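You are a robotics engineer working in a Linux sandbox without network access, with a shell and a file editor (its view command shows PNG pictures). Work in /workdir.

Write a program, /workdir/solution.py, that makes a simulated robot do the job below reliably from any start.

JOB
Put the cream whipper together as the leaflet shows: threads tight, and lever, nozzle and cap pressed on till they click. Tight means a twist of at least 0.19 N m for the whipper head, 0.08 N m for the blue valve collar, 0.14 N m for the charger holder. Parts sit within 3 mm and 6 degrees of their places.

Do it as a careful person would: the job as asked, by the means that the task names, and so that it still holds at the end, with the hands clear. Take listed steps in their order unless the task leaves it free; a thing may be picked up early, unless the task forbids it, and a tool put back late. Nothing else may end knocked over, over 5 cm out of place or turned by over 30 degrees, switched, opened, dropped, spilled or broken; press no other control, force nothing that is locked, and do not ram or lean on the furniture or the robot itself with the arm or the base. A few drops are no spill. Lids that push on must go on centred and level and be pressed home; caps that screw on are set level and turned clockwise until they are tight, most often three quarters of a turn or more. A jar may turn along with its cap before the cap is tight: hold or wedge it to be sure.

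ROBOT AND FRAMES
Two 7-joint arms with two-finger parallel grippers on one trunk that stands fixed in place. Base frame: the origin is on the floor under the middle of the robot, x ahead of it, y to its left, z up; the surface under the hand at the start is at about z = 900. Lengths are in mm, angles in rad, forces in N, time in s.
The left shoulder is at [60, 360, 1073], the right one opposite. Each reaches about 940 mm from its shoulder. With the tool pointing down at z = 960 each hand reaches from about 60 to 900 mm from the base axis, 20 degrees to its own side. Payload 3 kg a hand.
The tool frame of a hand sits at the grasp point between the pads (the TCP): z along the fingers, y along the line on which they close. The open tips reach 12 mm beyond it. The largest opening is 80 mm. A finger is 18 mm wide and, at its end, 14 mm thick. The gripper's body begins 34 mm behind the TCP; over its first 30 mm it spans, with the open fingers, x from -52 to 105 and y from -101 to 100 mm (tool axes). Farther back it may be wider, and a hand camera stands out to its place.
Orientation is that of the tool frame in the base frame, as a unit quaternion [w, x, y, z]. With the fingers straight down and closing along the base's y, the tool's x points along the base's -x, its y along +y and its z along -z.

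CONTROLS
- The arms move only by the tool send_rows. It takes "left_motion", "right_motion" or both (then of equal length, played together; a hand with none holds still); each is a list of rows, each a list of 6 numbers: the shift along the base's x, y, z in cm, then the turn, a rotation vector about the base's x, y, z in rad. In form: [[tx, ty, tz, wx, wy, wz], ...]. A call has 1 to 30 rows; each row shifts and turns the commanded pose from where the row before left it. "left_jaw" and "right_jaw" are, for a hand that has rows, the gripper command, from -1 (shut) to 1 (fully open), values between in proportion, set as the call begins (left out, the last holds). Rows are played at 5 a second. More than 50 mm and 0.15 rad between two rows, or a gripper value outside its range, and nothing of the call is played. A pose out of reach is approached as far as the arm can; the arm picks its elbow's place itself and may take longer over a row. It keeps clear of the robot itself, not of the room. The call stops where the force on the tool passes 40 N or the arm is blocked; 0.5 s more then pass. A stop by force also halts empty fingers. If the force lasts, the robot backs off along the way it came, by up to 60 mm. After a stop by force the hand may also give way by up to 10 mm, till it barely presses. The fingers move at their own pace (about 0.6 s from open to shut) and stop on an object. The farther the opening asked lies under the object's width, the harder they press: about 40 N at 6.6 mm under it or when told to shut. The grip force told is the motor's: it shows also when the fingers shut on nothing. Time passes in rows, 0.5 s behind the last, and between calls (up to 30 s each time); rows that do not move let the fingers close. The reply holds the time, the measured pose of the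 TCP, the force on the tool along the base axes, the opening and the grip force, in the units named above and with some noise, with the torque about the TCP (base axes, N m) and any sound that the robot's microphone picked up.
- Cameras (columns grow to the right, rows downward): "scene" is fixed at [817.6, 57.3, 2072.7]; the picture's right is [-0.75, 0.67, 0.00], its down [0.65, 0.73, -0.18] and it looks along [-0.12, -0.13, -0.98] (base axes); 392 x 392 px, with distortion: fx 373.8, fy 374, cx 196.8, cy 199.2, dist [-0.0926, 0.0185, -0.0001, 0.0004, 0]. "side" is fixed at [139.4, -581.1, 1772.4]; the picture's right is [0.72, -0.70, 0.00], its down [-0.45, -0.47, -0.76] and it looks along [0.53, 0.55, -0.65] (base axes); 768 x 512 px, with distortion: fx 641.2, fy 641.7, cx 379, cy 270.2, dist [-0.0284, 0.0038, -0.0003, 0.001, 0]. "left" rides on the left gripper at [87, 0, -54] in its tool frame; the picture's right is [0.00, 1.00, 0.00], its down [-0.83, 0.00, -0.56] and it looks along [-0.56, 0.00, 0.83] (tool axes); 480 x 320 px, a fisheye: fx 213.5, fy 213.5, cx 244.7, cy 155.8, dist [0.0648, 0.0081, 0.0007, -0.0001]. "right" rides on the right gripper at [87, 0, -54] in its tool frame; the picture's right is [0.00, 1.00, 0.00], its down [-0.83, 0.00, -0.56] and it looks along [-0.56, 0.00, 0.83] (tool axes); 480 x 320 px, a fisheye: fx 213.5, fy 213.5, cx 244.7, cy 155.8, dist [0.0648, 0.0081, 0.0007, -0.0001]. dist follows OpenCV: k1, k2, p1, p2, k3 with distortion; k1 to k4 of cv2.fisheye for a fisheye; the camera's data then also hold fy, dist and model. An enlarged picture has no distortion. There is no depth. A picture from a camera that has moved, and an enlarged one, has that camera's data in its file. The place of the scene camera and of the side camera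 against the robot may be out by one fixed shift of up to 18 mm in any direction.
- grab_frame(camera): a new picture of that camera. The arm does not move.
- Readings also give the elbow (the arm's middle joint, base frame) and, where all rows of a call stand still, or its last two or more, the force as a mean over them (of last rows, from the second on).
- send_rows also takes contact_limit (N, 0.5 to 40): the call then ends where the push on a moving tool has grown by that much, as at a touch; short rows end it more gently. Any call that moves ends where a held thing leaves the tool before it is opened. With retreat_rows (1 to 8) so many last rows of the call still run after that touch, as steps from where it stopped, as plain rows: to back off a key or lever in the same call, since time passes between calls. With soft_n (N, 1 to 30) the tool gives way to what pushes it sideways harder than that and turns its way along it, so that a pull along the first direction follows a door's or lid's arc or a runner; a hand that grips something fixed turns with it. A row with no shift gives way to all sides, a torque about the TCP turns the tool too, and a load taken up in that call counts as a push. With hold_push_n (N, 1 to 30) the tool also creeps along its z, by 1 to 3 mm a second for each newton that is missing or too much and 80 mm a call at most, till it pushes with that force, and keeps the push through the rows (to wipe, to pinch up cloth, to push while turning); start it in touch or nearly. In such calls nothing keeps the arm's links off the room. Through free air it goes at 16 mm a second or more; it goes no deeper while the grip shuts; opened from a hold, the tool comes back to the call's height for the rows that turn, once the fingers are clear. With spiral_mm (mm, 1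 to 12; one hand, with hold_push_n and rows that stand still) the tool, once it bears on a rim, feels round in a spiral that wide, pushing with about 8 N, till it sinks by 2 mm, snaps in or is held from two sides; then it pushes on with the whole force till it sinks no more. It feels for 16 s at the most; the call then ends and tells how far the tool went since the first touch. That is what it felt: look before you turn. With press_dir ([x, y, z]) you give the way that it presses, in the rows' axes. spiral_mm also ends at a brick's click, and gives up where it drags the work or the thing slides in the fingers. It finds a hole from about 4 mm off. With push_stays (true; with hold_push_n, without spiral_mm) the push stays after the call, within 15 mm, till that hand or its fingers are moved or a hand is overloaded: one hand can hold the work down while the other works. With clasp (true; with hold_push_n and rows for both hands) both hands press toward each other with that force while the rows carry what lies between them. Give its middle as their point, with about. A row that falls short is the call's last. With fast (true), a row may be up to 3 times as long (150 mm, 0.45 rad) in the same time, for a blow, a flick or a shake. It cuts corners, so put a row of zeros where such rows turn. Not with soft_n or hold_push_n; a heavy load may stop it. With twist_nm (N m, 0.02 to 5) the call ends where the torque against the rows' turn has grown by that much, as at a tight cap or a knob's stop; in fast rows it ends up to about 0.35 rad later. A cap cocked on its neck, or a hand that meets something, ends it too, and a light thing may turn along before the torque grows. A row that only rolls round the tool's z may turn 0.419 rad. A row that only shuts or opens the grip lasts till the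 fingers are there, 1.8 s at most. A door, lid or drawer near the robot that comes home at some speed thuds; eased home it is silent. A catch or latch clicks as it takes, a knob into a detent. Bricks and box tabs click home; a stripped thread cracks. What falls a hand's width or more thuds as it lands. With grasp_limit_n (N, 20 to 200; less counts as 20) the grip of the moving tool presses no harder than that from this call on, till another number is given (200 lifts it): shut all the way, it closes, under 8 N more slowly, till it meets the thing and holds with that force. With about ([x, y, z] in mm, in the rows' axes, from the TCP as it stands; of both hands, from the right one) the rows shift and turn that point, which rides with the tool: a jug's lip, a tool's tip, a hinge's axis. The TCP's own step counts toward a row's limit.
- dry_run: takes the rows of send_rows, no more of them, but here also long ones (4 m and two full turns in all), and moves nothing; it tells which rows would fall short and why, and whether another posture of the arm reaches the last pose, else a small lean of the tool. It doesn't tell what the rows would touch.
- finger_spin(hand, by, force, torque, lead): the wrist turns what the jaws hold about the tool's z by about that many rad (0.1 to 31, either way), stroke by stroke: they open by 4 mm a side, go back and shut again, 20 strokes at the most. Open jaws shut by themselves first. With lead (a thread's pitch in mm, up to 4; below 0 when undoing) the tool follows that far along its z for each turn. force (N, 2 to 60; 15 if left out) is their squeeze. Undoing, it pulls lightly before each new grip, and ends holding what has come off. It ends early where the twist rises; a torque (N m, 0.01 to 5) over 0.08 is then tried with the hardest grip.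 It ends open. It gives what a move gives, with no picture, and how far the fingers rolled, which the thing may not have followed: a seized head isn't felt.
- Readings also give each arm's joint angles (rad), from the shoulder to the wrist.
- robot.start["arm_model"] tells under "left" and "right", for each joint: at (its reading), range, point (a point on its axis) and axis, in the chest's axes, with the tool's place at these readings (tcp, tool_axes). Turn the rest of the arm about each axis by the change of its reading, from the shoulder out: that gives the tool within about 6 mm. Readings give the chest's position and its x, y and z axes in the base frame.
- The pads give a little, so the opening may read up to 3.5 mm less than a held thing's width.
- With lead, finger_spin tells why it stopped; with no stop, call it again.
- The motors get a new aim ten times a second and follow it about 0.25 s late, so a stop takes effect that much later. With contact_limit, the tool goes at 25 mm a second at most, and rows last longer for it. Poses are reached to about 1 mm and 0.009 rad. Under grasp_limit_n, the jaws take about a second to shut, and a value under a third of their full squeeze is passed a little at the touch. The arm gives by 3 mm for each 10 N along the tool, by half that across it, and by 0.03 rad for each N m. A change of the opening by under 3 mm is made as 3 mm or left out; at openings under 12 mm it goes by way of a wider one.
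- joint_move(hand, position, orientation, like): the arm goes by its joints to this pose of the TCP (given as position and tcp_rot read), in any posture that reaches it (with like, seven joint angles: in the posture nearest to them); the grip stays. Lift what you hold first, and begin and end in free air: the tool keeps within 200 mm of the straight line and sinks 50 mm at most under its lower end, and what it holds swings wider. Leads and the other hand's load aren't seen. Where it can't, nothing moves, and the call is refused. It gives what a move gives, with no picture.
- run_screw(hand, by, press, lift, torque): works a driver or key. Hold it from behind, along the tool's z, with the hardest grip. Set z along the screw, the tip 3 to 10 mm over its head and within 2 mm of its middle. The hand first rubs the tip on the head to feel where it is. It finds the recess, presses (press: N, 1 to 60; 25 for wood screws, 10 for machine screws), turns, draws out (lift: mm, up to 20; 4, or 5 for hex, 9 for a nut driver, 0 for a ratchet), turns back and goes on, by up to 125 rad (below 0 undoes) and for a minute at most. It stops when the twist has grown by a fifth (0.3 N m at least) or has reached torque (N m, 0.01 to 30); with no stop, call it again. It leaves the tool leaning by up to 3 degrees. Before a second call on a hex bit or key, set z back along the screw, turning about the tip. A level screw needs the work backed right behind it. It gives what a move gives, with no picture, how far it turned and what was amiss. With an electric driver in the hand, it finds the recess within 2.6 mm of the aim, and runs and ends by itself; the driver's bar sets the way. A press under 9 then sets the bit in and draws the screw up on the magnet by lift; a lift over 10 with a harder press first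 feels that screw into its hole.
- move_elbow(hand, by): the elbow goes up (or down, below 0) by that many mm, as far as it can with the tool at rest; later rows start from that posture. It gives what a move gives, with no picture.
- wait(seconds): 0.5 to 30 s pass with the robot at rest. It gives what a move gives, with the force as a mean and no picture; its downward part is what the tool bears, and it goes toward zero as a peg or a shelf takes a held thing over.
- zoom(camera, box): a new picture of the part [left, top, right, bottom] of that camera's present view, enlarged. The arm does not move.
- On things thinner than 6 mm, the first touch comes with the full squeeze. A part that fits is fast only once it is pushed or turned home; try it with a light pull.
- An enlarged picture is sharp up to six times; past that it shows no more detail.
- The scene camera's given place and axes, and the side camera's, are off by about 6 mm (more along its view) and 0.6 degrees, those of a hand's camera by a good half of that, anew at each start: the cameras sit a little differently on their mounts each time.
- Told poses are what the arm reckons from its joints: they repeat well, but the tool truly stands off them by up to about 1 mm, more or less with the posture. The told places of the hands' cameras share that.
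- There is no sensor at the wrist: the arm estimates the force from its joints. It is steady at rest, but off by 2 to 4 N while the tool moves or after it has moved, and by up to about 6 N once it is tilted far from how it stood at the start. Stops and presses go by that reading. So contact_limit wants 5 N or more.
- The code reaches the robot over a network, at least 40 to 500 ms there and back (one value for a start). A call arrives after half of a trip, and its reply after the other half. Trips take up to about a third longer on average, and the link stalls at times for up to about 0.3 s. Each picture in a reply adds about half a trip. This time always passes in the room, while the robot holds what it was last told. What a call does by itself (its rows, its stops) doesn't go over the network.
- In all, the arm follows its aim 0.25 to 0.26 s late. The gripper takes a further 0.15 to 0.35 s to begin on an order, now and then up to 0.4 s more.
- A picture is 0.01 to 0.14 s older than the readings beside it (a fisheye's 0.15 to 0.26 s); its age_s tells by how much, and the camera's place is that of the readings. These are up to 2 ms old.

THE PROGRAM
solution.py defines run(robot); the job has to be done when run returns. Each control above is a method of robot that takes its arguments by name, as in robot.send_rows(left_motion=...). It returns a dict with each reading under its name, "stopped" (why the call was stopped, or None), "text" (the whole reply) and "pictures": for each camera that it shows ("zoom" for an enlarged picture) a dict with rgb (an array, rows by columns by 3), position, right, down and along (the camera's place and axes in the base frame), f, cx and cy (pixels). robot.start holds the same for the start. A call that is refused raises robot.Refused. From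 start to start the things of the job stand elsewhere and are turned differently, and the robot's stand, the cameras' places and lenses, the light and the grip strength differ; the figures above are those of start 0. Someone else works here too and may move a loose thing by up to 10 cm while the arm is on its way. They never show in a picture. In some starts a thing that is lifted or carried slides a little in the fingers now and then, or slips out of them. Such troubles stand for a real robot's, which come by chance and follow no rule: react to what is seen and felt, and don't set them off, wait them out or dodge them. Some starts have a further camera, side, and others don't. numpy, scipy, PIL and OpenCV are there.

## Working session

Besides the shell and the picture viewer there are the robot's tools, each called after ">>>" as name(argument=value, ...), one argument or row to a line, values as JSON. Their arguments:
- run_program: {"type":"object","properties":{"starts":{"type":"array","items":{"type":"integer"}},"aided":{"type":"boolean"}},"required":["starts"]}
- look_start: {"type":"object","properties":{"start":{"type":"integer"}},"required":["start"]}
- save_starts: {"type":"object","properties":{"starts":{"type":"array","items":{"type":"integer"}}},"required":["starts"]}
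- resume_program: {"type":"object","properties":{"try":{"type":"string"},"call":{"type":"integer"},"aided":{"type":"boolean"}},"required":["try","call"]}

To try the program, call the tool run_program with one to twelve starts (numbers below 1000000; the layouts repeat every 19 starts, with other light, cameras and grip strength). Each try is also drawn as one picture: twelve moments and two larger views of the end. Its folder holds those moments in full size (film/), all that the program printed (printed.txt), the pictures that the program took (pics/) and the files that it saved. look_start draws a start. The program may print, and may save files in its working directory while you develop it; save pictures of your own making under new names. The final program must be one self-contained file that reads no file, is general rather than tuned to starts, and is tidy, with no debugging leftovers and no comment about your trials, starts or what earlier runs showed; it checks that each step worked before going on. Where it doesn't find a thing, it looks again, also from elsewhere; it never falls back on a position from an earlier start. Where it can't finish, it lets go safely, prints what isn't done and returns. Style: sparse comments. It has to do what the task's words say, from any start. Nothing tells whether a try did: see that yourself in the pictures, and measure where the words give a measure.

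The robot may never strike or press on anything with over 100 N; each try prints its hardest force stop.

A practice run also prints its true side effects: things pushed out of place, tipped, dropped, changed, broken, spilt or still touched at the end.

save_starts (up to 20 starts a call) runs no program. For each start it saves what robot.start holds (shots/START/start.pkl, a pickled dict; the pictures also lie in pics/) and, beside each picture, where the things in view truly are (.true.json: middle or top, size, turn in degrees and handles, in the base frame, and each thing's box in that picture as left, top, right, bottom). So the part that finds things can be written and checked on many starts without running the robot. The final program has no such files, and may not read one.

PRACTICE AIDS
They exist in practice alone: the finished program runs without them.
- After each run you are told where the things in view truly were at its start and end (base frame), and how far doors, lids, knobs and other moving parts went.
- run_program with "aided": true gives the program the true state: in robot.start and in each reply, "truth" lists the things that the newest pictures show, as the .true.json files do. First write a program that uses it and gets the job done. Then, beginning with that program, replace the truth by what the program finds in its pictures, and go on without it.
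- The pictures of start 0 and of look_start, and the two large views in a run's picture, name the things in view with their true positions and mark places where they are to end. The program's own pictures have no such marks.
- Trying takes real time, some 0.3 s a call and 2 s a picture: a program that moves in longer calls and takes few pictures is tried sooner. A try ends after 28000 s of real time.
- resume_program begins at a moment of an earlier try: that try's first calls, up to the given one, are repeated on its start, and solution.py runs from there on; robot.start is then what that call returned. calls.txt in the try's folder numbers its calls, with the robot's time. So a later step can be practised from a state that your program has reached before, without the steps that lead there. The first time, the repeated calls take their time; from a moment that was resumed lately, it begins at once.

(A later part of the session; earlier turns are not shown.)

>>> run_program(
  starts=[122,123,124,125,126,127,128,133],
  aided=true,
)

```text
start 122: the program ran to its end; ended at 1414 s after 643 calls; force stops 0; side effects: none; picture: runs/022_start122/film.png
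truly, at the start (base frame, mm): whipper bottle middle [660.0, -160.0, 1033.0], turned -90.0 degrees; red gasket middle [600.0, -10.0, 969.0], turned -90.0 degrees; brass valve middle [600.0, 110.0, 977.0], turned -90.0 degrees; cream charger middle [745.0, -310.0, 997.0], turned -90.0 degrees; whipper head middle [730.0, -5.0, 982.0], turned -90.0 degrees; blue valve collar middle [730.0, 120.0, 983.0], turned -90.0 degrees; blue lever middle [601.0, -300.0, 972.0], turned -90.0 degrees; charger holder middle [745.0, -400.0, 1000.0], turned -90.0 degrees; white nozzle middle [615.0, -400.0, 986.0], turned -90.0 degrees; red nozzle cap middle [675.0, -480.0, 972.0], turned -90.0 degrees
truly, at the end (base frame, mm): whipper bottle middle [575.0, -97.0, 1033.0], turned -92.0 degrees; red gasket middle [575.0, -96.0, 1099.0], turned 103.0 degrees; brass valve middle [600.0, 110.0, 977.0], turned -90.0 degrees; cream charger middle [745.0, -310.0, 997.0], turned -90.0 degrees; whipper head middle [643.0, 32.0, 990.0], turned 153.0 degrees; blue valve collar middle [730.0, 120.0, 983.0], turned -90.0 degrees; blue lever middle [601.0, -300.0, 972.0], turned -90.0 degrees; charger holder middle [745.0, -400.0, 1000.0], turned -90.0 degrees; white nozzle middle [615.0, -400.0, 986.0], turned -90.0 degrees; red nozzle cap middle [675.0, -480.0, 972.0], turned -90.0 degrees; silicone spatula middle [590.0, 520.0, 906.0], turned -90.0 degrees
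truly, parts that move: dial turns from 0 (shut) to 355 (open) degrees: 0 at the start, 0 to 0 on the way, 0 at the end; kitchen scale tare button slides from 0 (shut) to 2 (open) mm: -0 at the start, -0 to -0 on the way, -0 at the end
gasket: in place (-0.1 mm)
head: it is no longer where it was seen
head: no hand can grip it the way it lies
head: it is no longer where it was seen
head: no hand can grip it the way it lies
head: it is no longer where it was seen
head: it is no longer where it was seen
head: it is no longer where it was seen
head: it is no longer where it was seen
head: the fingers met something on the way to it
head: it is no longer where it was seen
Stopped: the head could not be found or fitted.
Not fitted: head, lever.

start 123: the program ran to its end; ended at 656 s after 363 calls; force stops 0; side effects: none; picture: runs/022_start123/film.png
truly, at the start (base frame, mm): whipper bottle middle [660.0, -60.0, 1033.0], turned -90.0 degrees; red gasket middle [600.0, 90.0, 969.0], turned -90.0 degrees; brass valve middle [600.0, 210.0, 977.0], turned -90.0 degrees; cream charger middle [745.0, -210.0, 997.0], turned -90.0 degrees; whipper head middle [730.0, 95.0, 982.0], turned -90.0 degrees; blue valve collar middle [730.0, 220.0, 983.0], turned -90.0 degrees; blue lever middle [601.0, -200.0, 972.0], turned -90.0 degrees; charger holder middle [745.0, -300.0, 1000.0], turned -90.0 degrees; white nozzle middle [615.0, -300.0, 986.0], turned -90.0 degrees; red nozzle cap middle [675.0, -380.0, 972.0], turned -90.0 degrees; pastry board middle [685.0, -60.0, 938.0], turned -90.0 degrees
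truly, at the end (base frame, mm): whipper bottle middle [579.0, -22.0, 1033.0], turned 48.0 degrees; red gasket middle [579.0, -22.0, 1099.0], turned 143.0 degrees; brass valve middle [600.0, 210.0, 977.0], turned -90.0 degrees; cream charger middle [745.0, -210.0, 997.0], turned -90.0 degrees; whipper head middle [579.0, -22.0, 1106.0], turned 89.0 degrees; blue valve collar middle [730.0, 220.0, 983.0], turned -90.0 degrees; blue lever middle [617.0, -23.0, 1121.0], turned 90.0 degrees; charger holder middle [745.0, -300.0, 1000.0], turned -90.0 degrees; white nozzle middle [615.0, -300.0, 986.0], turned -90.0 degrees; red nozzle cap middle [675.0, -380.0, 972.0], turned -90.0 degrees; silicone spatula middle [590.0, 620.0, 906.0], turned -90.0 degrees
truly, parts that move: dial turns from 0 (shut) to 355 (open) degrees: 0 at the start, 0 to 0 on the way, 0 at the end; kitchen scale tare button slides from 0 (shut) to 2 (open) mm: -0 at the start, -0 to -0 on the way, -0 at the end
gasket: it is no longer where it was seen
gasket: in place (+0.1 mm)
gasket: in place (-0.1 mm)
head: tight at 0.64 N m (+0.3 mm)
lever: clicked on (-0.3 mm)
The whipper is assembled.

start 124: the program ran to its end; ended at 515 s after 308 calls; force stops 0; side effects: none; picture: runs/022_start124/film.png
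truly, at the start (base frame, mm): whipper bottle middle [710.0, -10.0, 1033.0], turned -90.0 degrees; red gasket middle [650.0, 140.0, 969.0], turned -90.0 degrees; brass valve middle [650.0, 260.0, 977.0], turned -90.0 degrees; cream charger middle [795.0, -160.0, 997.0], turned -90.0 degrees; whipper head middle [780.0, 145.0, 982.0], turned -90.0 degrees; blue valve collar middle [780.0, 270.0, 983.0], turned -90.0 degrees; blue lever middle [651.0, -150.0, 972.0], turned -90.0 degrees; charger holder middle [795.0, -250.0, 1000.0], turned -90.0 degrees; white nozzle middle [665.0, -250.0, 986.0], turned -90.0 degrees; red nozzle cap middle [725.0, -330.0, 972.0], turned -90.0 degrees; pastry board middle [735.0, -10.0, 938.0], turned -90.0 degrees
truly, at the end (base frame, mm): whipper bottle middle [619.0, 22.0, 1033.0], turned -100.0 degrees; red gasket middle [619.0, 22.0, 1099.0], turned -103.0 degrees; brass valve middle [650.0, 260.0, 977.0], turned -90.0 degrees; cream charger middle [795.0, -160.0, 997.0], turned -90.0 degrees; whipper head middle [619.0, 22.0, 1106.0], turned 74.0 degrees; blue valve collar middle [780.0, 270.0, 983.0], turned -90.0 degrees; blue lever middle [655.0, 12.0, 1121.0], turned 74.0 degrees; charger holder middle [795.0, -250.0, 1000.0], turned -90.0 degrees; white nozzle middle [665.0, -250.0, 986.0], turned -90.0 degrees; red nozzle cap middle [725.0, -330.0, 972.0], turned -90.0 degrees; kitchen scale tare button middle [714.0, 415.0, 919.0], slid to -0.0 (shut 0.0, open 2.0)
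truly, parts that move: kitchen scale tare button slides from 0 (shut) to 2 (open) mm: -0 at the start, -0 to -0 on the way, -0 at the end; dial turns from 0 (shut) to 355 (open) degrees: 0 at the start, 0 to 0 on the way, 0 at the end
gasket: in place (+0.2 mm)
head: tight at 0.48 N m (+0.7 mm)
lever: clicked on (-0.0 mm)
The whipper is assembled.

start 125: the program ran to its end; ended at 1021 s after 526 calls; force stops 0; side effects: none; picture: runs/022_start125/film.png
truly, at the start (base frame, mm): whipper bottle middle [660.0, -60.0, 1033.0], turned -90.0 degrees; red gasket middle [600.0, 90.0, 969.0], turned -90.0 degrees; brass valve middle [600.0, 210.0, 977.0], turned -90.0 degrees; cream charger middle [745.0, -210.0, 997.0], turned -90.0 degrees; whipper head middle [730.0, 95.0, 982.0], turned -90.0 degrees; blue valve collar middle [730.0, 220.0, 983.0], turned -90.0 degrees; blue lever middle [601.0, -200.0, 972.0], turned -90.0 degrees; charger holder middle [745.0, -300.0, 1000.0], turned -90.0 degrees; white nozzle middle [615.0, -300.0, 986.0], turned -90.0 degrees; red nozzle cap middle [675.0, -380.0, 972.0], turned -90.0 degrees
truly, at the end (base frame, mm): whipper bottle middle [577.0, -20.0, 1033.0], turned -45.0 degrees; red gasket middle [578.0, -20.0, 1099.0], turned 175.0 degrees; brass valve middle [600.0, 210.0, 977.0], turned -90.0 degrees; cream charger middle [745.0, -210.0, 997.0], turned -90.0 degrees; whipper head middle [577.0, -20.0, 1106.0], turned 90.0 degrees; blue valve collar middle [730.0, 220.0, 983.0], turned -90.0 degrees; blue lever middle [616.0, -20.0, 1121.0], turned 91.0 degrees; charger holder middle [745.0, -300.0, 1000.0], turned -90.0 degrees; white nozzle middle [615.0, -300.0, 986.0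], turned -90.0 degrees; red nozzle cap middle [675.0, -380.0, 972.0], turned -90.0 degrees; kitchen scale tare button middle [664.0, 365.0, 919.0], slid to -0.0 (shut 0.0, open 2.0); silicone spatula middle [590.0, 620.0, 906.0], turned -90.0 degrees
truly, parts that move: kitchen scale tare button slides from 0 (shut) to 2 (open) mm: -0 at the start, -0 to -0 on the way, -0 at the end; dial turns from 0 (shut) to 355 (open) degrees: 0 at the start, 0 to 0 on the way, 0 at the end
gasket: it found no way there; nothing moved
gasket: it has to be gripped from another side
gasket: in place (-0.1 mm)
head: the left arm fell short (stopped in row 30 (left hand): the arm was blocked; the commanded pose is now the measured one)
head: the left arm fell short (stopped in row 30 (left hand): the arm was blocked; the commanded pose is now the measured one)
head: tight at 0.64 N m (+0.1 mm)
head: tight at 0.51 N m (+0.4 mm)
lever: the hand has no room to set it on
lever: the hand has no room to set it on
lever: the hand has no room to set it on
lever: the hand has no room to set it on
lever: the hand has no room to set it on
lever: the fingers met something on the way to it
lever: clicked on (-0.7 mm)
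The whipper is assembled.

start 126: the program ran to its end; ended at 633 s after 335 calls; force stops 0; side effects: none; picture: runs/022_start126/film.png
truly, at the start (base frame, mm): whipper bottle middle [660.0, -10.0, 1033.0], turned -90.0 degrees; red gasket middle [600.0, 140.0, 969.0], turned -90.0 degrees; brass valve middle [600.0, 260.0, 977.0], turned -90.0 degrees; cream charger middle [745.0, -160.0, 997.0], turned -90.0 degrees; whipper head middle [730.0, 145.0, 982.0], turned -90.0 degrees; blue valve collar middle [730.0, 270.0, 983.0], turned -90.0 degrees; blue lever middle [601.0, -150.0, 972.0], turned -90.0 degrees; charger holder middle [745.0, -250.0, 1000.0], turned -90.0 degrees; white nozzle middle [615.0, -250.0, 986.0], turned -90.0 degrees; red nozzle cap middle [675.0, -330.0, 972.0], turned -90.0 degrees; pastry board middle [685.0, -10.0, 938.0], turned -90.0 degrees; kitchen scale tare button middle [664.0, 415.0, 919.0], slid to -0.0 (shut 0.0, open 2.0)
truly, at the end (base frame, mm): whipper bottle middle [577.0, 64.0, 1033.0], turned -100.0 degrees; red gasket middle [577.0, 64.0, 1099.0], turned 155.0 degrees; brass valve middle [600.0, 260.0, 977.0], turned -90.0 degrees; cream charger middle [745.0, -160.0, 997.0], turned -90.0 degrees; whipper head middle [577.0, 64.0, 1106.0], turned 82.0 degrees; blue valve collar middle [730.0, 270.0, 983.0], turned -90.0 degrees; blue lever middle [615.0, 59.0, 1121.0], turned 82.0 degrees; charger holder middle [745.0, -250.0, 1000.0], turned -90.0 degrees; white nozzle middle [615.0, -250.0, 986.0], turned -90.0 degrees; red nozzle cap middle [675.0, -330.0, 972.0], turned -90.0 degrees; kitchen scale tare button middle [664.0, 415.0, 919.0], slid to -0.0 (shut 0.0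, open 2.0)
truly, parts that move: kitchen scale tare button slides from 0 (shut) to 2 (open) mm: -0 at the start, -0 to -0 on the way, -0 at the end; dial turns from 0 (shut) to 355 (open) degrees: 0 at the start, 0 to 0 on the way, 0 at the end
gasket: in place (-0.0 mm)
head: tight at 0.76 N m (+0.4 mm)
lever: it is no longer where it was seen
lever: clicked on (-0.3 mm)
The whipper is assembled.

start 127: the program ran to its end; ended at 1084 s after 516 calls; force stops 0; side effects: none; picture: runs/022_start127/film.png
truly, at the start (base frame, mm): whipper bottle middle [710.0, -160.0, 1033.0], turned -90.0 degrees; red gasket middle [650.0, -10.0, 969.0], turned -90.0 degrees; brass valve middle [650.0, 110.0, 977.0], turned -90.0 degrees; cream charger middle [795.0, -310.0, 997.0], turned -90.0 degrees; whipper head middle [780.0, -5.0, 982.0], turned -90.0 degrees; blue valve collar middle [780.0, 120.0, 983.0], turned -90.0 degrees; blue lever middle [651.0, -300.0, 972.0], turned -90.0 degrees; charger holder middle [795.0, -400.0, 1000.0], turned -90.0 degrees; white nozzle middle [665.0, -400.0, 986.0], turned -90.0 degrees; red nozzle cap middle [725.0, -480.0, 972.0], turned -90.0 degrees
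truly, at the end (base frame, mm): whipper bottle middle [623.0, -302.0, 1033.0], turned -86.0 degrees; red gasket middle [623.0, -301.0, 1099.0], turned 74.0 degrees; brass valve middle [650.0, 110.0, 977.0], turned -90.0 degrees; cream charger middle [795.0, -310.0, 997.0], turned -90.0 degrees; whipper head middle [813.0, -192.0, 984.0], turned 47.0 degrees; blue valve collar middle [780.0, 120.0, 983.0], turned -90.0 degrees; blue lever middle [657.0, -319.0, 972.0], turned -39.0 degrees; charger holder middle [795.0, -400.0, 1000.0], turned -90.0 degrees; white nozzle middle [665.0, -400.0, 986.0], turned -90.0 degrees; red nozzle cap middle [725.0, -480.0, 972.0], turned -90.0 degrees; pastry board middle [735.0, -160.0, 938.0], turned -90.0 degrees; silicone spatula middle [640.0, 520.0, 906.0], turned -90.0 degrees
truly, parts that move: kitchen scale tare button slides from 0 (shut) to 2 (open) mm: -0 at the start, -0 to -0 on the way, -0 at the end; dial turns from 0 (shut) to 355 (open) degrees: 0 at the start, 0 to 0 on the way, 0 at the end
gasket: in place (+0.3 mm)
head: it has to be gripped from another side
head: the head is not in the fingers
head: no hand can grip it the way it lies
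head: no hand can grip it the way it lies
head: it is no longer where it was seen
head: the right arm fell short (out of reach)
head: the right arm fell short (out of reach)
head: the right arm fell short (out of reach)
head: the right arm fell short (out of reach)
head: the right arm fell short (out of reach)
Stopped: the head could not be found or fitted.
Not fitted: head, lever.

start 128: the program ran to its end; ended at 739 s after 373 calls; force stops 0; side effects: none; picture: runs/022_start128/film.png
truly, at the start (base frame, mm): whipper bottle middle [710.0, -160.0, 1033.0], turned -90.0 degrees; red gasket middle [650.0, -10.0, 969.0], turned -90.0 degrees; brass valve middle [650.0, 110.0, 977.0], turned -90.0 degrees; cream charger middle [795.0, -310.0, 997.0], turned -90.0 degrees; whipper head middle [780.0, -5.0, 982.0], turned -90.0 degrees; blue valve collar middle [780.0, 120.0, 983.0], turned -90.0 degrees; blue lever middle [651.0, -300.0, 972.0], turned -90.0 degrees; charger holder middle [795.0, -400.0, 1000.0], turned -90.0 degrees; white nozzle middle [665.0, -400.0, 986.0], turned -90.0 degrees; red nozzle cap middle [725.0, -480.0, 972.0], turned -90.0 degrees; kitchen scale tare button middle [714.0, 265.0, 919.0], slid to -0.0 (shut 0.0, open 2.0); pastry board middle [735.0, -160.0, 938.0], turned -90.0 degrees
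truly, at the end (base frame, mm): whipper bottle middle [609.0, 43.0, 1033.0], turned -79.0 degrees; red gasket middle [609.0, 43.0, 1099.0], turned 112.0 degrees; brass valve middle [650.0, 110.0, 977.0], turned -90.0 degrees; cream charger middle [795.0, -310.0, 997.0], turned -90.0 degrees; whipper head middle [609.0, 43.0, 1106.0], turned 89.0 degrees; blue valve collar middle [780.0, 120.0, 983.0], turned -90.0 degrees; blue lever middle [647.0, 43.0, 1121.0], turned 89.0 degrees; charger holder middle [795.0, -400.0, 1000.0], turned -90.0 degrees; white nozzle middle [665.0, -400.0, 986.0], turned -90.0 degrees; red nozzle cap middle [725.0, -480.0, 972.0], turned -90.0 degrees; silicone spatula middle [640.0, 520.0, 906.0], turned -90.0 degrees
truly, parts that move: kitchen scale tare button slides from 0 (shut) to 2 (open) mm: -0 at the start, -0 to -0 on the way, -0 at the end; dial turns from 0 (shut) to 355 (open) degrees: 0 at the start, 0 to 0 on the way, 0 at the end
gasket: in place (-0.4 mm)
head: the left arm fell short (stopped in row 28 (left hand): the arm was blocked; the commanded pose is now the measured one)
head: tight at 0.68 N m (+1.1 mm)
head: tight at 0.47 N m (+0.8 mm)
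lever: clicked on (-0.5 mm)
The whipper is assembled.

start 133: the program ran to its end; ended at 636 s after 338 calls; force stops 0; side effects: none; picture: runs/022_start133/film.png
truly, at the start (base frame, mm): whipper bottle middle [660.0, 40.0, 1033.0], turned -90.0 degrees; red gasket middle [600.0, 190.0, 969.0], turned -90.0 degrees; brass valve middle [600.0, 310.0, 977.0], turned -90.0 degrees; cream charger middle [745.0, -110.0, 997.0], turned -90.0 degrees; whipper head middle [730.0, 195.0, 982.0], turned -90.0 degrees; blue valve collar middle [730.0, 320.0, 983.0], turned -90.0 degrees; blue lever middle [601.0, -100.0, 972.0], turned -90.0 degrees; charger holder middle [745.0, -200.0, 1000.0], turned -90.0 degrees; white nozzle middle [615.0, -200.0, 986.0], turned -90.0 degrees; red nozzle cap middle [675.0, -280.0, 972.0], turned -90.0 degrees
truly, at the end (base frame, mm): whipper bottle middle [571.0, 58.0, 1033.0], turned 164.0 degrees; red gasket middle [571.0, 59.0, 1099.0], turned 44.0 degrees; brass valve middle [600.0, 310.0, 977.0], turned -90.0 degrees; cream charger middle [745.0, -110.0, 997.0], turned -90.0 degrees; whipper head middle [571.0, 58.0, 1106.0], turned 90.0 degrees; blue valve collar middle [730.0, 320.0, 983.0], turned -90.0 degrees; blue lever middle [610.0, 59.0, 1121.0], turned 91.0 degrees; charger holder middle [745.0, -200.0, 1000.0], turned -90.0 degrees; white nozzle middle [615.0, -200.0, 986.0], turned -90.0 degrees; red nozzle cap middle [675.0, -280.0, 972.0], turned -90.0 degrees; kitchen scale tare button middle [664.0, 465.0, 919.0], slid to -0.0 (shut 0.0, open 2.0)
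truly, parts that move: kitchen scale tare button slides from 0 (shut) to 2 (open) mm: -0 at the start, -0 to -0 on the way, -0 at the end; dial turns from 0 (shut) to 355 (open) degrees: 0 at the start, 0 to 0 on the way, 0 at the end
gasket: the fingers met something on the way to it
gasket: in place (-0.0 mm)
head: tight at 0.76 N m (+0.4 mm)
lever: clicked on (-1.1 mm)
The whipper is assembled.
```

```bash
cd /workdir; for f in runs/022_*/log.txt; do echo -n "${f:14:3}: "; grep -E 'STAGED|WRONG' $f | sed -E 's/ *[0-9.]+ STAGED ([a-z]+) \| ([a-z]{2})[a-z]+ [0-9-]+,[0-9-]+,([0-9]+) y[0-9-]+ /\2-\1 z\3 /; s/ *[0-9.]+ WRONG WAY UP (..).*/WRONG/; s/ z96[345]//' | tr '\n' ';'; echo; done
```

```text
122: ga-drop t0;ga-pop t0;ga-drop t0;ga-flip t0;he-drop t0;WRONG;he-flip z947 t130;
123: ga-drop t0;ga-pop t0;WRONG;ga-drop t0;he-drop t0;WRONG;he-flip z962 t90;he-flip t0;WRONG;le-drop t0;le-drop t0;le-drop t0;le-drop t0;
124: ga-drop t0;ga-pop t0;ga-drop t0;he-drop t0;le-drop t0;le-drop t0;le-drop t0;le-drop t0;
125: WRONG;ga-pop t0;WRONG;ga-drop t0;ga-flip t180;WRONG;he-drop t0;WRONG;WRONG;WRONG;le-drop t0;le-drop t0;le-drop t0;le-drop t0;
126: ga-drop t0;ga-pop t0;ga-drop t0;ga-flip t0;he-drop t0;WRONG;he-flip z960 t90;he-flip t0;WRONG;le-drop t0;le-drop t0;le-drop t0;
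127: ga-drop t0;ga-pop t0;WRONG;ga-drop t0;ga-flip t0;he-drop t0;he-flip t180;he-flip t180;
128: ga-drop t0;ga-pop t0;ga-drop t0;ga-flip t0;he-drop t0;le-drop t0;le-drop t0;le-drop t0;le-drop t0;
133: ga-pop t0;ga-drop t0;WRONG;ga-flip t0;he-drop t0;WRONG;he-flip z962 t90;he-flip t0;WRONG;le-drop t0;le-drop t0;le-drop t0;le-drop t0;
```

```bash
cd /workdir && grep -vE ' (scan|inspect|trouble|twist) ' runs/022_start125/log.txt | sed -n '12,200p' | sed -E 's/; the commanded pose.*//; s/  +/ /g' | cut -c1-170
```

```text
 36.4 hold right q0.68 [ 508.5 -159.2 1249.9] | bottle 660,-60,964 y0 t0
 36.4 PRINT gasket: it found no way there; nothing moved
 38.8 cleared | gasket 600,90,964 y0 t0
 41.8 found gasket q1.00 err [4.3 1.8 0. ] tilt 180/true 0
 41.8 WRONG WAY UP gasket
 73.8 hold right q0.51 [ 658.3 -59.7 1018.8] | bottle 660,-60,964 y0 t0
 78.9 PLAN gasket left yaw 15 lean 0 bottle [577. -79.1] | bottle 577,-79,964 y0 t0
 96.5 gripped gasket q1.00 skew 0 err [-0.2 -0.1 -0.1] o 27.9 3.3
 103.2 grip/grip [ 613.8 93.2 1171.8] F [ 1.5 2.1 -1.8] o 55.1 0.1 | gasket 620,95,964 y0 t0 heard: thud
 103.2 STAGED pop | gasket 620,95,964 y0 t0
 105.6 found gasket q1.00 err [4.4 0.2 0. ] tilt 180/true 0
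 105.6 WRONG WAY UP gasket
 105.6 PLAN gasket left yaw 0 lean 0 bottle [577.4 -78.6] | bottle 577,-79,964 y0 t0
 116.8 gripped gasket q0.99 skew 0 err [-0.6 0.7 -0.2] o 27.9 3.0
 122.1 add/attempt [ 571.1 56.8 1161.4] F [ 0.4 3. -0.7] o 46.9 0.1 | gasket 616,87,964 y0 t0 heard: thud
 123.3 STAGED drop | gasket 616,87,964 y0 t0
 125.6 found gasket q1.00 err [-0.1 0.8 0. ]
 132.7 PLAN gasket left yaw 0 lean 30 bottle [ 577.2 -138.5] | bottle 577,-140,964 y0 t0
 150.3 gripped gasket q0.86 skew 30 err [-0.1 0.2 -0.1] o 27.9 3.0
 168.3 cleared | gasket 582,63,964 y219 t180
 168.3 STAGED flip | gasket 582,63,964 y219 t180
 177.1 found gasket q1.00 err [-0.6 0. 0. ] tilt 180/true 180
 191.5 PLAN gasket left yaw -90 lean 24 bottle [577.4 -93.2] | bottle 578,-94,964 y-1 t0
 210.7 gripped gasket q0.92 skew 156 err [ 0.4 0.6 -0.4] tilt 180/true 180 o 27.7 1.9
 212.2 PRINT gasket: it has to be gripped from another side
 226.6 cleared | gasket 582,131,964 y227 t0
 235.4 found gasket q1.00 err [2.9 0.6 0. ] tilt 180/true 0
 235.4 WRONG WAY UP gasket
 235.4 PLAN gasket left yaw 0 lean 0 bottle [577.8 -93.1] | bottle 578,-94,964 y-1 t0
 246.3 gripped gasket q1.00 skew 0 err [-0.2 -0.2 -0.2] o 27.7 2.3
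 251.6 hover gasket yaw -5 lean 0 q0.67 whipper err [-0.6 0.5 -0. ] held q0.12 [ 0.3 -0. 15.1] err [ 0.4 -0.1 3.8]
 258.0 lower/go [ 578.3 -94.1 1114. ] F [ 0.3 2.4 -0.4] o 39.3 27.7 | gasket 578,-94,1095 y219 t0
 258.0 lower gasket True off [ 0.7 -0.6 4.9] | gasket 578,-94,1095 y219 t0
 268.0 probe gasket -0.1 | gasket 578,-94,1094 y219 t0 | bottle 578,-94,964 y-1 t0
 268.0 PRINT gasket: in place (-0.1 mm)
 274.8 PLAN head left yaw 0 lean 0 bottle [577.7 -93.1] | bottle 578,-94,964 y-1 t0
 286.3 gripped head q0.79 skew 0 err [0.3 0.7 0. ] dyaw 0.8 o 57.6 27.1
 291.6 add/attempt [ 714.9 115.7 1160.2] F [-0.1 1.5 -1.9] o 62.5 0.1 | head 705,106,964 y0 t0 heard: thud
 292.9 STAGED drop | head 705,106,964 y0 t0
 294.5 found head q0.87 err [-6. 2.1 0. ] dyaw -10.3 tilt 180/true 0
 294.5 WRONG WAY UP head
 294.5 PLAN head left yaw 0 lean 24 bottle [577.7 -93.1] | bottle 577,-94,964 y-1 t0
 310.9 gripped head q0.60 skew 24 err [0.2 0.5 0.1] dyaw -0.2 o 57.6 27.9
 319.1 travel/go [ 769.5 42.6 1106.4] F [ 0.5 4. -0.4] o 57.6 28.3 | head 770,44,1073 y240 t85 the left forearm leant on something, up to 22 N stopped in row 30 (left han
 319.1 PRINT head: the left arm fell short (stopped in row 30 (left hand): the arm was blocked
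 325.5 travel/go [ 701.9 107.3 1025.2] F [ 2.1 -0.6 0.3] o 57.6 28.0 | head 704,107,1004 y0 t0 the left forearm leant on something, up to 5 N
 332.6 cleared | head 704,107,964 y0 t0
 335.2 found head q0.88 err [-6.8 1.1 0. ] dyaw 13.6 tilt 180/true 0
 335.2 WRONG WAY UP head
 335.2 PLAN head left yaw 0 lean 24 bottle [577.7 -93.1] | bottle 577,-94,964 y0 t0
 351.6 gripped head q0.59 skew 24 err [0.1 0.7 0. ] dyaw -0.1 o 57.6 27.6
 359.9 travel/go [ 769.2 42.7 1104.8] F [ 1.3 2.2 -1.4] o 57.6 27.6 | head 770,44,1071 y240 t83 the left forearm leant on something, up to 21 N stopped in row 30 (left ha
 359.9 PRINT head: the left arm fell short (stopped in row 30 (left hand): the arm was blocked
 366.4 travel/go [ 700.8 108.4 1023. ] F [ 0.6 1.5 -1.7] o 57.6 27.0 | head 704,108,1001 y-4 t0 the left forearm leant on something, up to 6 N
 373.1 cleared | head 706,108,964 y-4 t0
 375.8 found head q0.86 err [-7.5 1.5 0. ] dyaw 19.2 tilt 180/true 0
 375.8 WRONG WAY UP head
 417.0 hold left q0.40 [ 576. -93.3 1019. ] | bottle 577,-94,964 y0 t0
 423.5 PLAN head right yaw 45 lean 6 bottle [576. 101.4] | bottle 576,101,964 y0 t0
 442.9 gripped head q0.82 skew 6 err [-0.4 0.4 0. ] dyaw 0.1 o 57.6 27.7
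 448.0 hover head yaw 4 lean 6 q0.65 whipper err [-0.2 0. -0. ] held q0.56 [ 1.4 0. 20.9] err [-0. -0.4 1. ] dyaw 0.2
 455.3 lower/go [ 574.9 101.1 1116. ] F [-1.5 2.7 1.9] o 57.6 28.0 | head 576,101,1095 y-45 t0
 455.3 lower head True off [0. 0.1 8.1] | head 576,101,1095 y-45 t0
 524.6 probe head 0.1 | head 576,101,1087 y115 t0 | bottle 576,101,964 y-21 t0
 524.6 PRINT head: tight at 0.64 N m (+0.1 mm)
 536.6 on_seat head q0.63 err [0.1 0.6 0.3] dyaw -0.2
 614.6 probe head 0.4 | head 578,101,1087 y54 t0 | bottle 578,101,964 y-82 t0
 614.6 PRINT head: tight at 0.51 N m (+0.4 mm)
 621.5 read_head q0.67 err [-0.1 0.5 -0. ] dyaw -0.3 | head 578,101,1087 y54 t0
 648.3 read_head q0.69 err [ 0.1 0.6 -0. ] dyaw -0.3 | head 578,101,1087 y180 t0
 648.3 PLAN lever right yaw 0 lean 0 bottle [578.1 101.6] | bottle 578,101,964 y45 t0
 660.9 gripped lever q0.98 skew 0 err [ 0.1 0. -0. ] dyaw 1.3 o 12.3 28.2
 666.6 add/attempt [ 648.1 -201.3 1169.7] F [-0.4 1. -0.1] o 17.3 0.0 | lever 634,-201,964 y0 t0 heard: thud
 667.8 STAGED drop | lever 634,-201,964 y0 t0
 670.9 found lever q1.00 err [-0.4 0.2 0. ] dyaw 0.3
 670.9 PLAN lever right yaw 0 lean 0 bottle [578.1 101.6] | bottle 578,101,964 y45 t0
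 683.9 gripped lever q1.00 skew 0 err [-0.3 -0.2 -0.1] dyaw 0.5 o 12.3 27.8
 689.4 add/attempt [ 661.7 -189. 1187.8] F [0.6 0.2 0.2] o 17.3 0.0 | lever 653,-193,964 y-2 t0 heard: thud
 690.4 STAGED drop | lever 653,-193,964 y-2 t0
 692.9 found lever q1.00 err [-0.1 0.6 0. ] dyaw 0.6
 692.9 PLAN lever right yaw -1 lean 0 bottle [578.1 101.6] | bottle 578,101,964 y45 t0
 706.4 gripped lever q0.99 skew 0 err [-0.1 0.6 -0. ] dyaw -0.4 o 12.3 28.3
 711.9 add/attempt [ 697.4 -254. 1205.6] F [0.3 1.6 0.4] o 17.3 0.1 | lever 657,-216,964 y0 t0 heard: thud
 713.1 STAGED drop | lever 657,-216,964 y0 t0
 715.6 found lever q1.00 err [-0.1 0.2 0. ] dyaw 0.4
 715.6 PLAN lever right yaw 0 lean 0 bottle [578.1 101.6] | bottle 578,101,964 y45 t0
 728.4 gripped lever q0.99 skew 0 err [ 0.1 -0.5 -0. ] dyaw 0.8 o 12.2 28.0
 734.3 add/attempt [ 631. -167.7 1194.9] F [0.3 0.5 1. ] o 17.3 0.0 | lever 682,-212,964 y-11 t0 heard: thud
 735.6 STAGED drop | lever 682,-212,964 y-11 t0
 738.2 found lever q1.00 err [-0.2 -0. 0. ] dyaw -0.6
 738.2 PLAN lever right yaw -12 lean 18 bottle [578.1 101.6] | bottle 578,101,964 y45 t0
 751.1 gripped lever q0.99 skew 18 err [-0.2 0.2 -0. ] dyaw -0.6 o 12.2 27.9
 752.5 PRINT lever: the hand has no room to set it on
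 762.0 cleared | lever 683,-213,964 y-10 t0
 764.7 found lever q1.00 err [-0.6 0.4 0. ] dyaw 0.2
 764.7 PLAN lever right yaw -10 lean 18 bottle [578.1 101.6] | bottle 578,101,964 y45 t0
 777.2 gripped lever q0.99 skew 18 err [-1.1 -0.3 -0.1] dyaw 1.3 o 12.2 28.2
 778.6 PRINT lever: the hand has no room to set it on
 788.8 cleared | lever 682,-212,964 y-11 t0
 791.3 found lever q1.00 err [-0. 0.7 0. ] dyaw -0.4
 791.3 PLAN lever right yaw -11 lean 18 bottle [578.1 101.6] | bottle 578,101,964 y45 t0
 803.9 gripped lever q0.98 skew 18 err [-1.1 0.7 -1. ] dyaw -1.5 o 12.2 27.6
 805.4 PRINT lever: the hand has no room to set it on
 814.7 cleared | lever 683,-212,964 y-10 t0
 817.3 found lever q1.00 err [-0.5 0.4 0. ] dyaw -0.2
 855.6 hold right q0.47 [ 576.6 101.4 1018.9] | bottle 578,101,964 y45 t0
 861.8 PLAN lever left yaw -10 lean 24 bottle [576.2 -33.6] | bottle 576,-34,964 y45 t0
 881.1 gripped lever q0.77 skew 24 err [-0.9 0.3 0. ] dyaw 0.3 o 12.0 28.5
 882.6 PRINT lever: the hand has no room to set it on
 892.2 cleared | lever 683,-212,964 y-10 t0
 895.2 found lever q1.00 err [0.2 0.5 0. ] dyaw 0.8
 895.2 PLAN lever left yaw -9 lean 24 bottle [576.3 -34. ] | bottle 576,-34,964 y45 t0
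 908.4 gripped lever q0.77 skew 24 err [-0.8 1.3 0. ] dyaw -1.5 o 12.0 28.2
 909.8 PRINT lever: the hand has no room to set it on
 912.0 travel/go [ 664.4 -187.2 1158.2] F [-1.1 3.1 1.5] o 0.0 19.1 | lever 657,-177,964 y-31 t0 heard: thud stopped in row 8 (left hand): the held thing left the tool
 914.3 found lever q1.00 err [-0.2 0.2 0. ] dyaw 0.4
 914.3 PLAN lever left yaw 149 lean 18 bottle [576.3 -34. ] | bottle 576,-34,964 y45 t0
 931.2 close_on/go [ 665.9 -183.5 996.6] F [ 0.6 2.8 -1.8] o 29.1 0.0 | lever 657,-177,964 y-31 t0 the left wrist leant on something, up to 31 N hardest press of base, tr
 932.7 close_on/go [ 668.7 -182.9 998.6] F [-0.3 -0.3 -1.7] o 29.1 0.1 | lever 657,-177,964 y-31 t0 the left wrist leant on something, up to 46 N hardest press of base, t
 932.7 PRINT lever: the fingers met something on the way to it
 933.7 grip/grip [ 668.8 -182.8 998.8] F [-0.4 -0.3 -1.5] o 35.1 0.1 | lever 657,-177,964 y-31 t0 the left wrist leant on something, up to 6 N hardest press of base, trun
 935.1 set_down/go [ 668.4 -182.8 1023. ] F [-1.6 2. -2.2] o 35.1 0.0 | lever 657,-177,964 y-31 t0 the left wrist leant on something, up to 6 N hardest press of base, tru
 935.1 cleared | lever 657,-177,964 y-31 t0
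 941.9 travel/go [ 571.3 -132.7 1200.6] F [-1.3 3.5 -1.8] o 79.6 0.1 | lever 657,-177,964 y-31 t0 hardest press of base, trunk or arm so far: 45 N
 944.6 travel/go [ 559.9 -134. 1210.2] F [ 0.1 1.8 -1.3] o 79.6 0.1 | lever 657,-177,964 y-31 t0 hardest press of base, trunk or arm so far: 45 N
 944.6 found lever q1.00 err [-0.2 0.2 0. ] dyaw 0.4
 949.7 slide_bottle/go [ 575.9 -20.3 1019.3] F [0.4 0.5 9.4] o 59.1 28.2 | lever 657,-177,964 y-31 t0 hardest press of base, trunk or arm so far: 45 N
 950.9 grip/grip [ 575.7 -20. 1018.5] F [1. 0.1 7.6] o 65.2 0.0 | lever 657,-177,964 y-31 t0 hardest press of base, trunk or arm so far: 45 N
 952.7 grip/grip [ 575.8 -20.1 1018.6] F [0.9 0.1 7.6] o 59.1 27.8 | lever 657,-177,964 y-31 t0 hardest press of base, trunk or arm so far: 45 N
 952.7 PLAN lever left yaw -31 lean 12 bottle [576.7 -19.3] | bottle 577,-20,964 y45 t0
 955.1 travel/go [ 576.7 -18.4 1163.9] F [-1.7 1.5 -0.2] o 79.6 0.0 | lever 657,-177,964 y-31 t0 hardest press of base, trunk or arm so far: 45 N
 959.5 travel/go [ 576.5 -20.8 1164.4] F [-3.5 2.2 0.1] o 79.6 0.0 | lever 657,-177,964 y-31 t0 hardest press of base, trunk or arm so far: 45 N
 964.2 travel/go [ 659.1 -178.2 1018.6] F [-1.4 2.7 -0.9] o 29.3 0.0 | lever 657,-177,964 y-31 t0 hardest press of base, trunk or arm so far: 45 N
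 965.5 close_on/go [ 661.5 -179.5 1007.2] F [-1.4 2.1 -1. ] o 29.3 0.0 | lever 657,-177,964 y-31 t0 hardest press of base, trunk or arm so far: 45 N
 967.4 close_on/go [ 665.7 -181.4 985.3] F [ 0. 2.7 -0.2] o 29.3 0.0 | lever 657,-177,964 y-31 t0 hardest press of base, trunk or arm so far: 45 N
 968.6 close_on/go [ 666.2 -181.9 979.4] F [-0.2 1.9 -0.1] o 29.3 0.0 | lever 657,-177,964 y-31 t0 hardest press of base, trunk or arm so far: 45 N
 969.9 grip/grip [ 666.2 -181.9 979.6] F [-0.2 1.9 0. ] o 12.2 28.2 | lever 657,-177,964 y-30 t0 hardest press of base, trunk or arm so far: 45 N
 969.9 gripped lever q0.99 skew 12 err [-0.2 0.7 0. ] dyaw -0.9 o 12.2 28.2
 971.3 pick/go [ 666.6 -182.3 1004.7] F [-0.5 1.6 -2.1] o 12.2 27.6 | lever 657,-177,989 y-30 t0 hardest press of base, trunk or arm so far: 45 N
 977.9 travel/go [ 604.4 -19.4 1167.1] F [ 0.6 1.7 -0.9] o 12.2 28.0 | lever 615,-19,1152 y182 t0 hardest press of base, trunk or arm so far: 45 N
 977.9 hover lever yaw -180 lean 12 q0.72 whipper err [ 0.4 -0.2 -0. ] dyaw 0.4 held q0.92 [-4.2 0. 16.8] err [ 0.4 0.7 -0.5] dyaw -0.2
 981.4 lower/go [ 605. -20.2 1144.5] F [0.2 1. 0.5] o 12.2 28.3 | lever 615,-20,1129 y181 t0 hardest press of base, trunk or arm so far: 45 N
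 984.2 lower/go [ 604.9 -19.9 1129.5] F [-0.6 1.7 0.8] o 12.2 28.4 | lever 615,-20,1114 y181 t0 hardest press of base, trunk or arm so far: 45 N
 984.2 lower lever True off [0.2 0.1 0.4] | lever 615,-20,1114 y181 t0
 985.3 fasten/press [ 604.9 -20. 1129.4] F [-0.6 1.7 3.6] o 12.2 28.3 | lever 615,-20,1114 y181 t0 hardest press of base, trunk or arm so far: 45 N
 986.3 fasten/press [ 604.9 -20. 1129.3] F [-0.6 2. 7.4] o 12.2 28.2 | lever 615,-20,1114 y181 t0 hardest press of base, trunk or arm so far: 45 N
 987.3 fasten/press [ 604.9 -20.2 1129.2] F [-0.6 2.1 11.1] o 12.2 27.9 | lever 615,-20,1114 y181 t0 hardest press of base, trunk or arm so far: 45 N
 988.4 fasten/press [ 605.3 -20. 1128. ] F [ 0.1 2.4 13.2] o 12.2 28.4 | lever 616,-20,1113 y181 t0 heard: snap hardest press of base, trunk or arm so far: 45 N
 989.2 fasten/press [ 605.3 -20. 1128.1] F [-0.8 1.5 2.2] o 12.2 28.1 | lever 616,-20,1113 y181 t0 hardest press of base, trunk or arm so far: 45 N
 990.9 grip/grip [ 605.3 -20. 1128.1] F [-0.6 1.4 -0.4] o 20.1 0.0 | lever 616,-20,1113 y181 t0 hardest press of base, trunk or arm so far: 45 N
 992.4 probe/go [ 605. -20.1 1159.1] F [ 0. 2.2 -3.2] o 20.1 0.0 | lever 616,-20,1113 y181 t0 hardest press of base, trunk or arm so far: 45 N
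 994.0 travel/go [ 603.1 -19.9 1160.3] F [ 0.1 -0.9 -1.3] o 20.1 0.1 | lever 615,-20,1113 y181 t0 hardest press of base, trunk or arm so far: 45 N
 995.3 grip/grip [ 603.1 -19.9 1160.3] F [ 0.1 -0.8 -1.3] o 0.0 20.4 | lever 615,-20,1113 y181 t0 hardest press of base, trunk or arm so far: 45 N
 998.5 probe/go [ 603.3 -20.4 1140.8] F [-0.6 2.3 0.3] o 0.0 20.7 | lever 615,-20,1113 y181 t0 hardest press of base, trunk or arm so far: 45 N
 999.9 probe/go [ 603. -20.4 1160.7] F [-0.7 1.4 -3.1] o 0.0 21.0 | lever 616,-20,1113 y181 t0 hardest press of base, trunk or arm so far: 45 N
 999.9 probe lever -0.7 | lever 616,-20,1113 y181 t0 | bottle 577,-20,964 y45 t0
 999.9 PRINT lever: clicked on (-0.7 mm)
1004.5 travel/go [ 577.2 -20.5 1164.4] F [0.3 1. 0.6] o 79.6 0.1 | cap 675,-380,964 y0 t0 hardest press of base, trunk or arm so far: 45 N
1009.0 travel/go [ 577.9 -20. 1164.1] F [-0.1 1.6 -1. ] o 79.6 0.0 | cap 675,-380,964 y0 t0 hardest press of base, trunk or arm so far: 45 N
1013.2 travel/go [ 430.3 400. 1258.9] F [ 0.5 -0.6 -1.6] o 79.6 0.0 | cap 675,-380,964 y0 t0 hardest press of base, trunk or arm so far: 45 N
1014.4 grip/grip [ 575.7 -20. 1018.7] F [ 1.8 -0.3 8.5] o 80.0 0.0 | cap 675,-380,964 y0 t0 hardest press of base, trunk or arm so far: 45 N
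1016.1 let_go/go [ 506. -20.7 1021.4] F [ 1.1 -0.8 5.3] o 80.0 0.1 | cap 675,-380,964 y0 t0 hardest press of base, trunk or arm so far: 45 N
1017.7 let_go/go [ 424.8 -79.8 1149.6] F [-0.4 1.3 7.3] o 80.0 0.2 | cap 675,-380,964 y0 t0 hardest press of base, trunk or arm so far: 45 N
1021.1 PRINT The whipper is assembled.
1021.1 END | bottle 577,-20,964 y45 t0 | gasket 578,-20,1094 y265 t0 | head 577,-20,1087 y180 t0 | valve 600,210,964 y0 t0 | collar 730,220,964 y0 t0 | lever 616,-20,1113
```

```bash
cd /workdir
for f in runs/01[3-9]_*/log.txt runs/02*/log.txt; do grep -H 'leant' $f | sed -E 's/runs.//; s/.log.txt//; s/F \[[^]]*\]//; s/ +/ /g; s/(up to [0-9]+ N).*/\1/' | head -3; done; grep -h 'leant' runs/022_start125/calls.txt | head -3 | cut -c1-600; ls runs/022_start125 | head -20; grep -h -B1 'found no way' runs/0*/log.txt | grep hold | cut -c1-120
```

```text
022_start122:1288.9 close_on/go [643.6 36.9 996.2] o 74.7 0.0 | head 643,32,947 y243 t130 the right wrist leant on something, up to 28 N
022_start122:1289.8 grip/grip [643.5 36.9 996.3] o 79.5 0.2 | head 643,32,947 y243 t130 the right wrist leant on something, up to 28 N
022_start122:1291.2 set_down/go [ 641.1 38.4 1015.8] o 79.5 0.0 | head 643,32,947 y243 t130 the right wrist leant on something, up to 27 N
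022_start125: 319.1 travel/go [ 769.5 42.6 1106.4] o 57.6 28.3 | head 770,44,1073 y240 t85 the left forearm leant on something, up to 22 N
022_start125: 325.5 travel/go [ 701.9 107.3 1025.2] o 57.6 28.0 | head 704,107,1004 y0 t0 the left forearm leant on something, up to 5 N
022_start125: 359.9 travel/go [ 769.2 42.7 1104.8] o 57.6 27.6 | head 770,44,1071 y240 t83 the left forearm leant on something, up to 21 N
022_start128: 272.8 travel/go [ 805.3 -151.5 1057.7] o 57.2 41.6 | head 805,-152,1014 y-64 t66 the left wrist leant on something, up to 18 N
022_start128: 278.9 travel/go [ 729.1 -19.7 1022.7] o 57.2 42.1 | head 728,-21,1004 y2 t0 the left wrist leant on something, up to 7 N
022_start133: 297.9 travel/go [ 676.6 163.7 1034.8] o 57.2 26.5 | head 677,170,1018 y106 t6 the left forearm leant on something, up to 10 N
022_start133: 301.9 set_down/go [ 677.9 162.7 1016.1] o 57.2 25.5 | head 678,169,999 y106 t6 the left forearm leant on something, up to 46 N
022_start133: 303.1 grip/grip [ 678.1 162.5 1016.1] o 70.2 0.1 | head 679,167,964 y106 t0 the left forearm leant on something, up to 6 N
calls.txt
film
film.png
log.pkl
log.txt
pics
printed.txt
solution.py
  35.3 hold right q0.72 [ 558.3 -109.2 1250. ] | bottle 710,-10,964 y0 t0
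  36.4 hold right q0.68 [ 508.5 -159.2 1249.9] | bottle 660,-60,964 y0 t0
```

```bash
cd /workdir && ls runs/021_start119/film | head -30; python - <<'EOF'
import cv2,glob,numpy as np
fs=sorted(glob.glob('runs/021_start119/film/*'))
ims=[cv2.resize(cv2.imread(f),(392,392)) for f in fs[:12]]
cv2.imwrite('tmp/m.png',np.vstack([np.hstack(ims[i:i+4]) for i in (0,4,8)]))
EOF
```

```text
00_0s.png
01_27s.png
02_71s.png
03_92s.png
04_120s.png
05_169s.png
06_214s.png
07_303s.png
08_374s.png
09_473s.png
10_652s.png
11_718s.png
```

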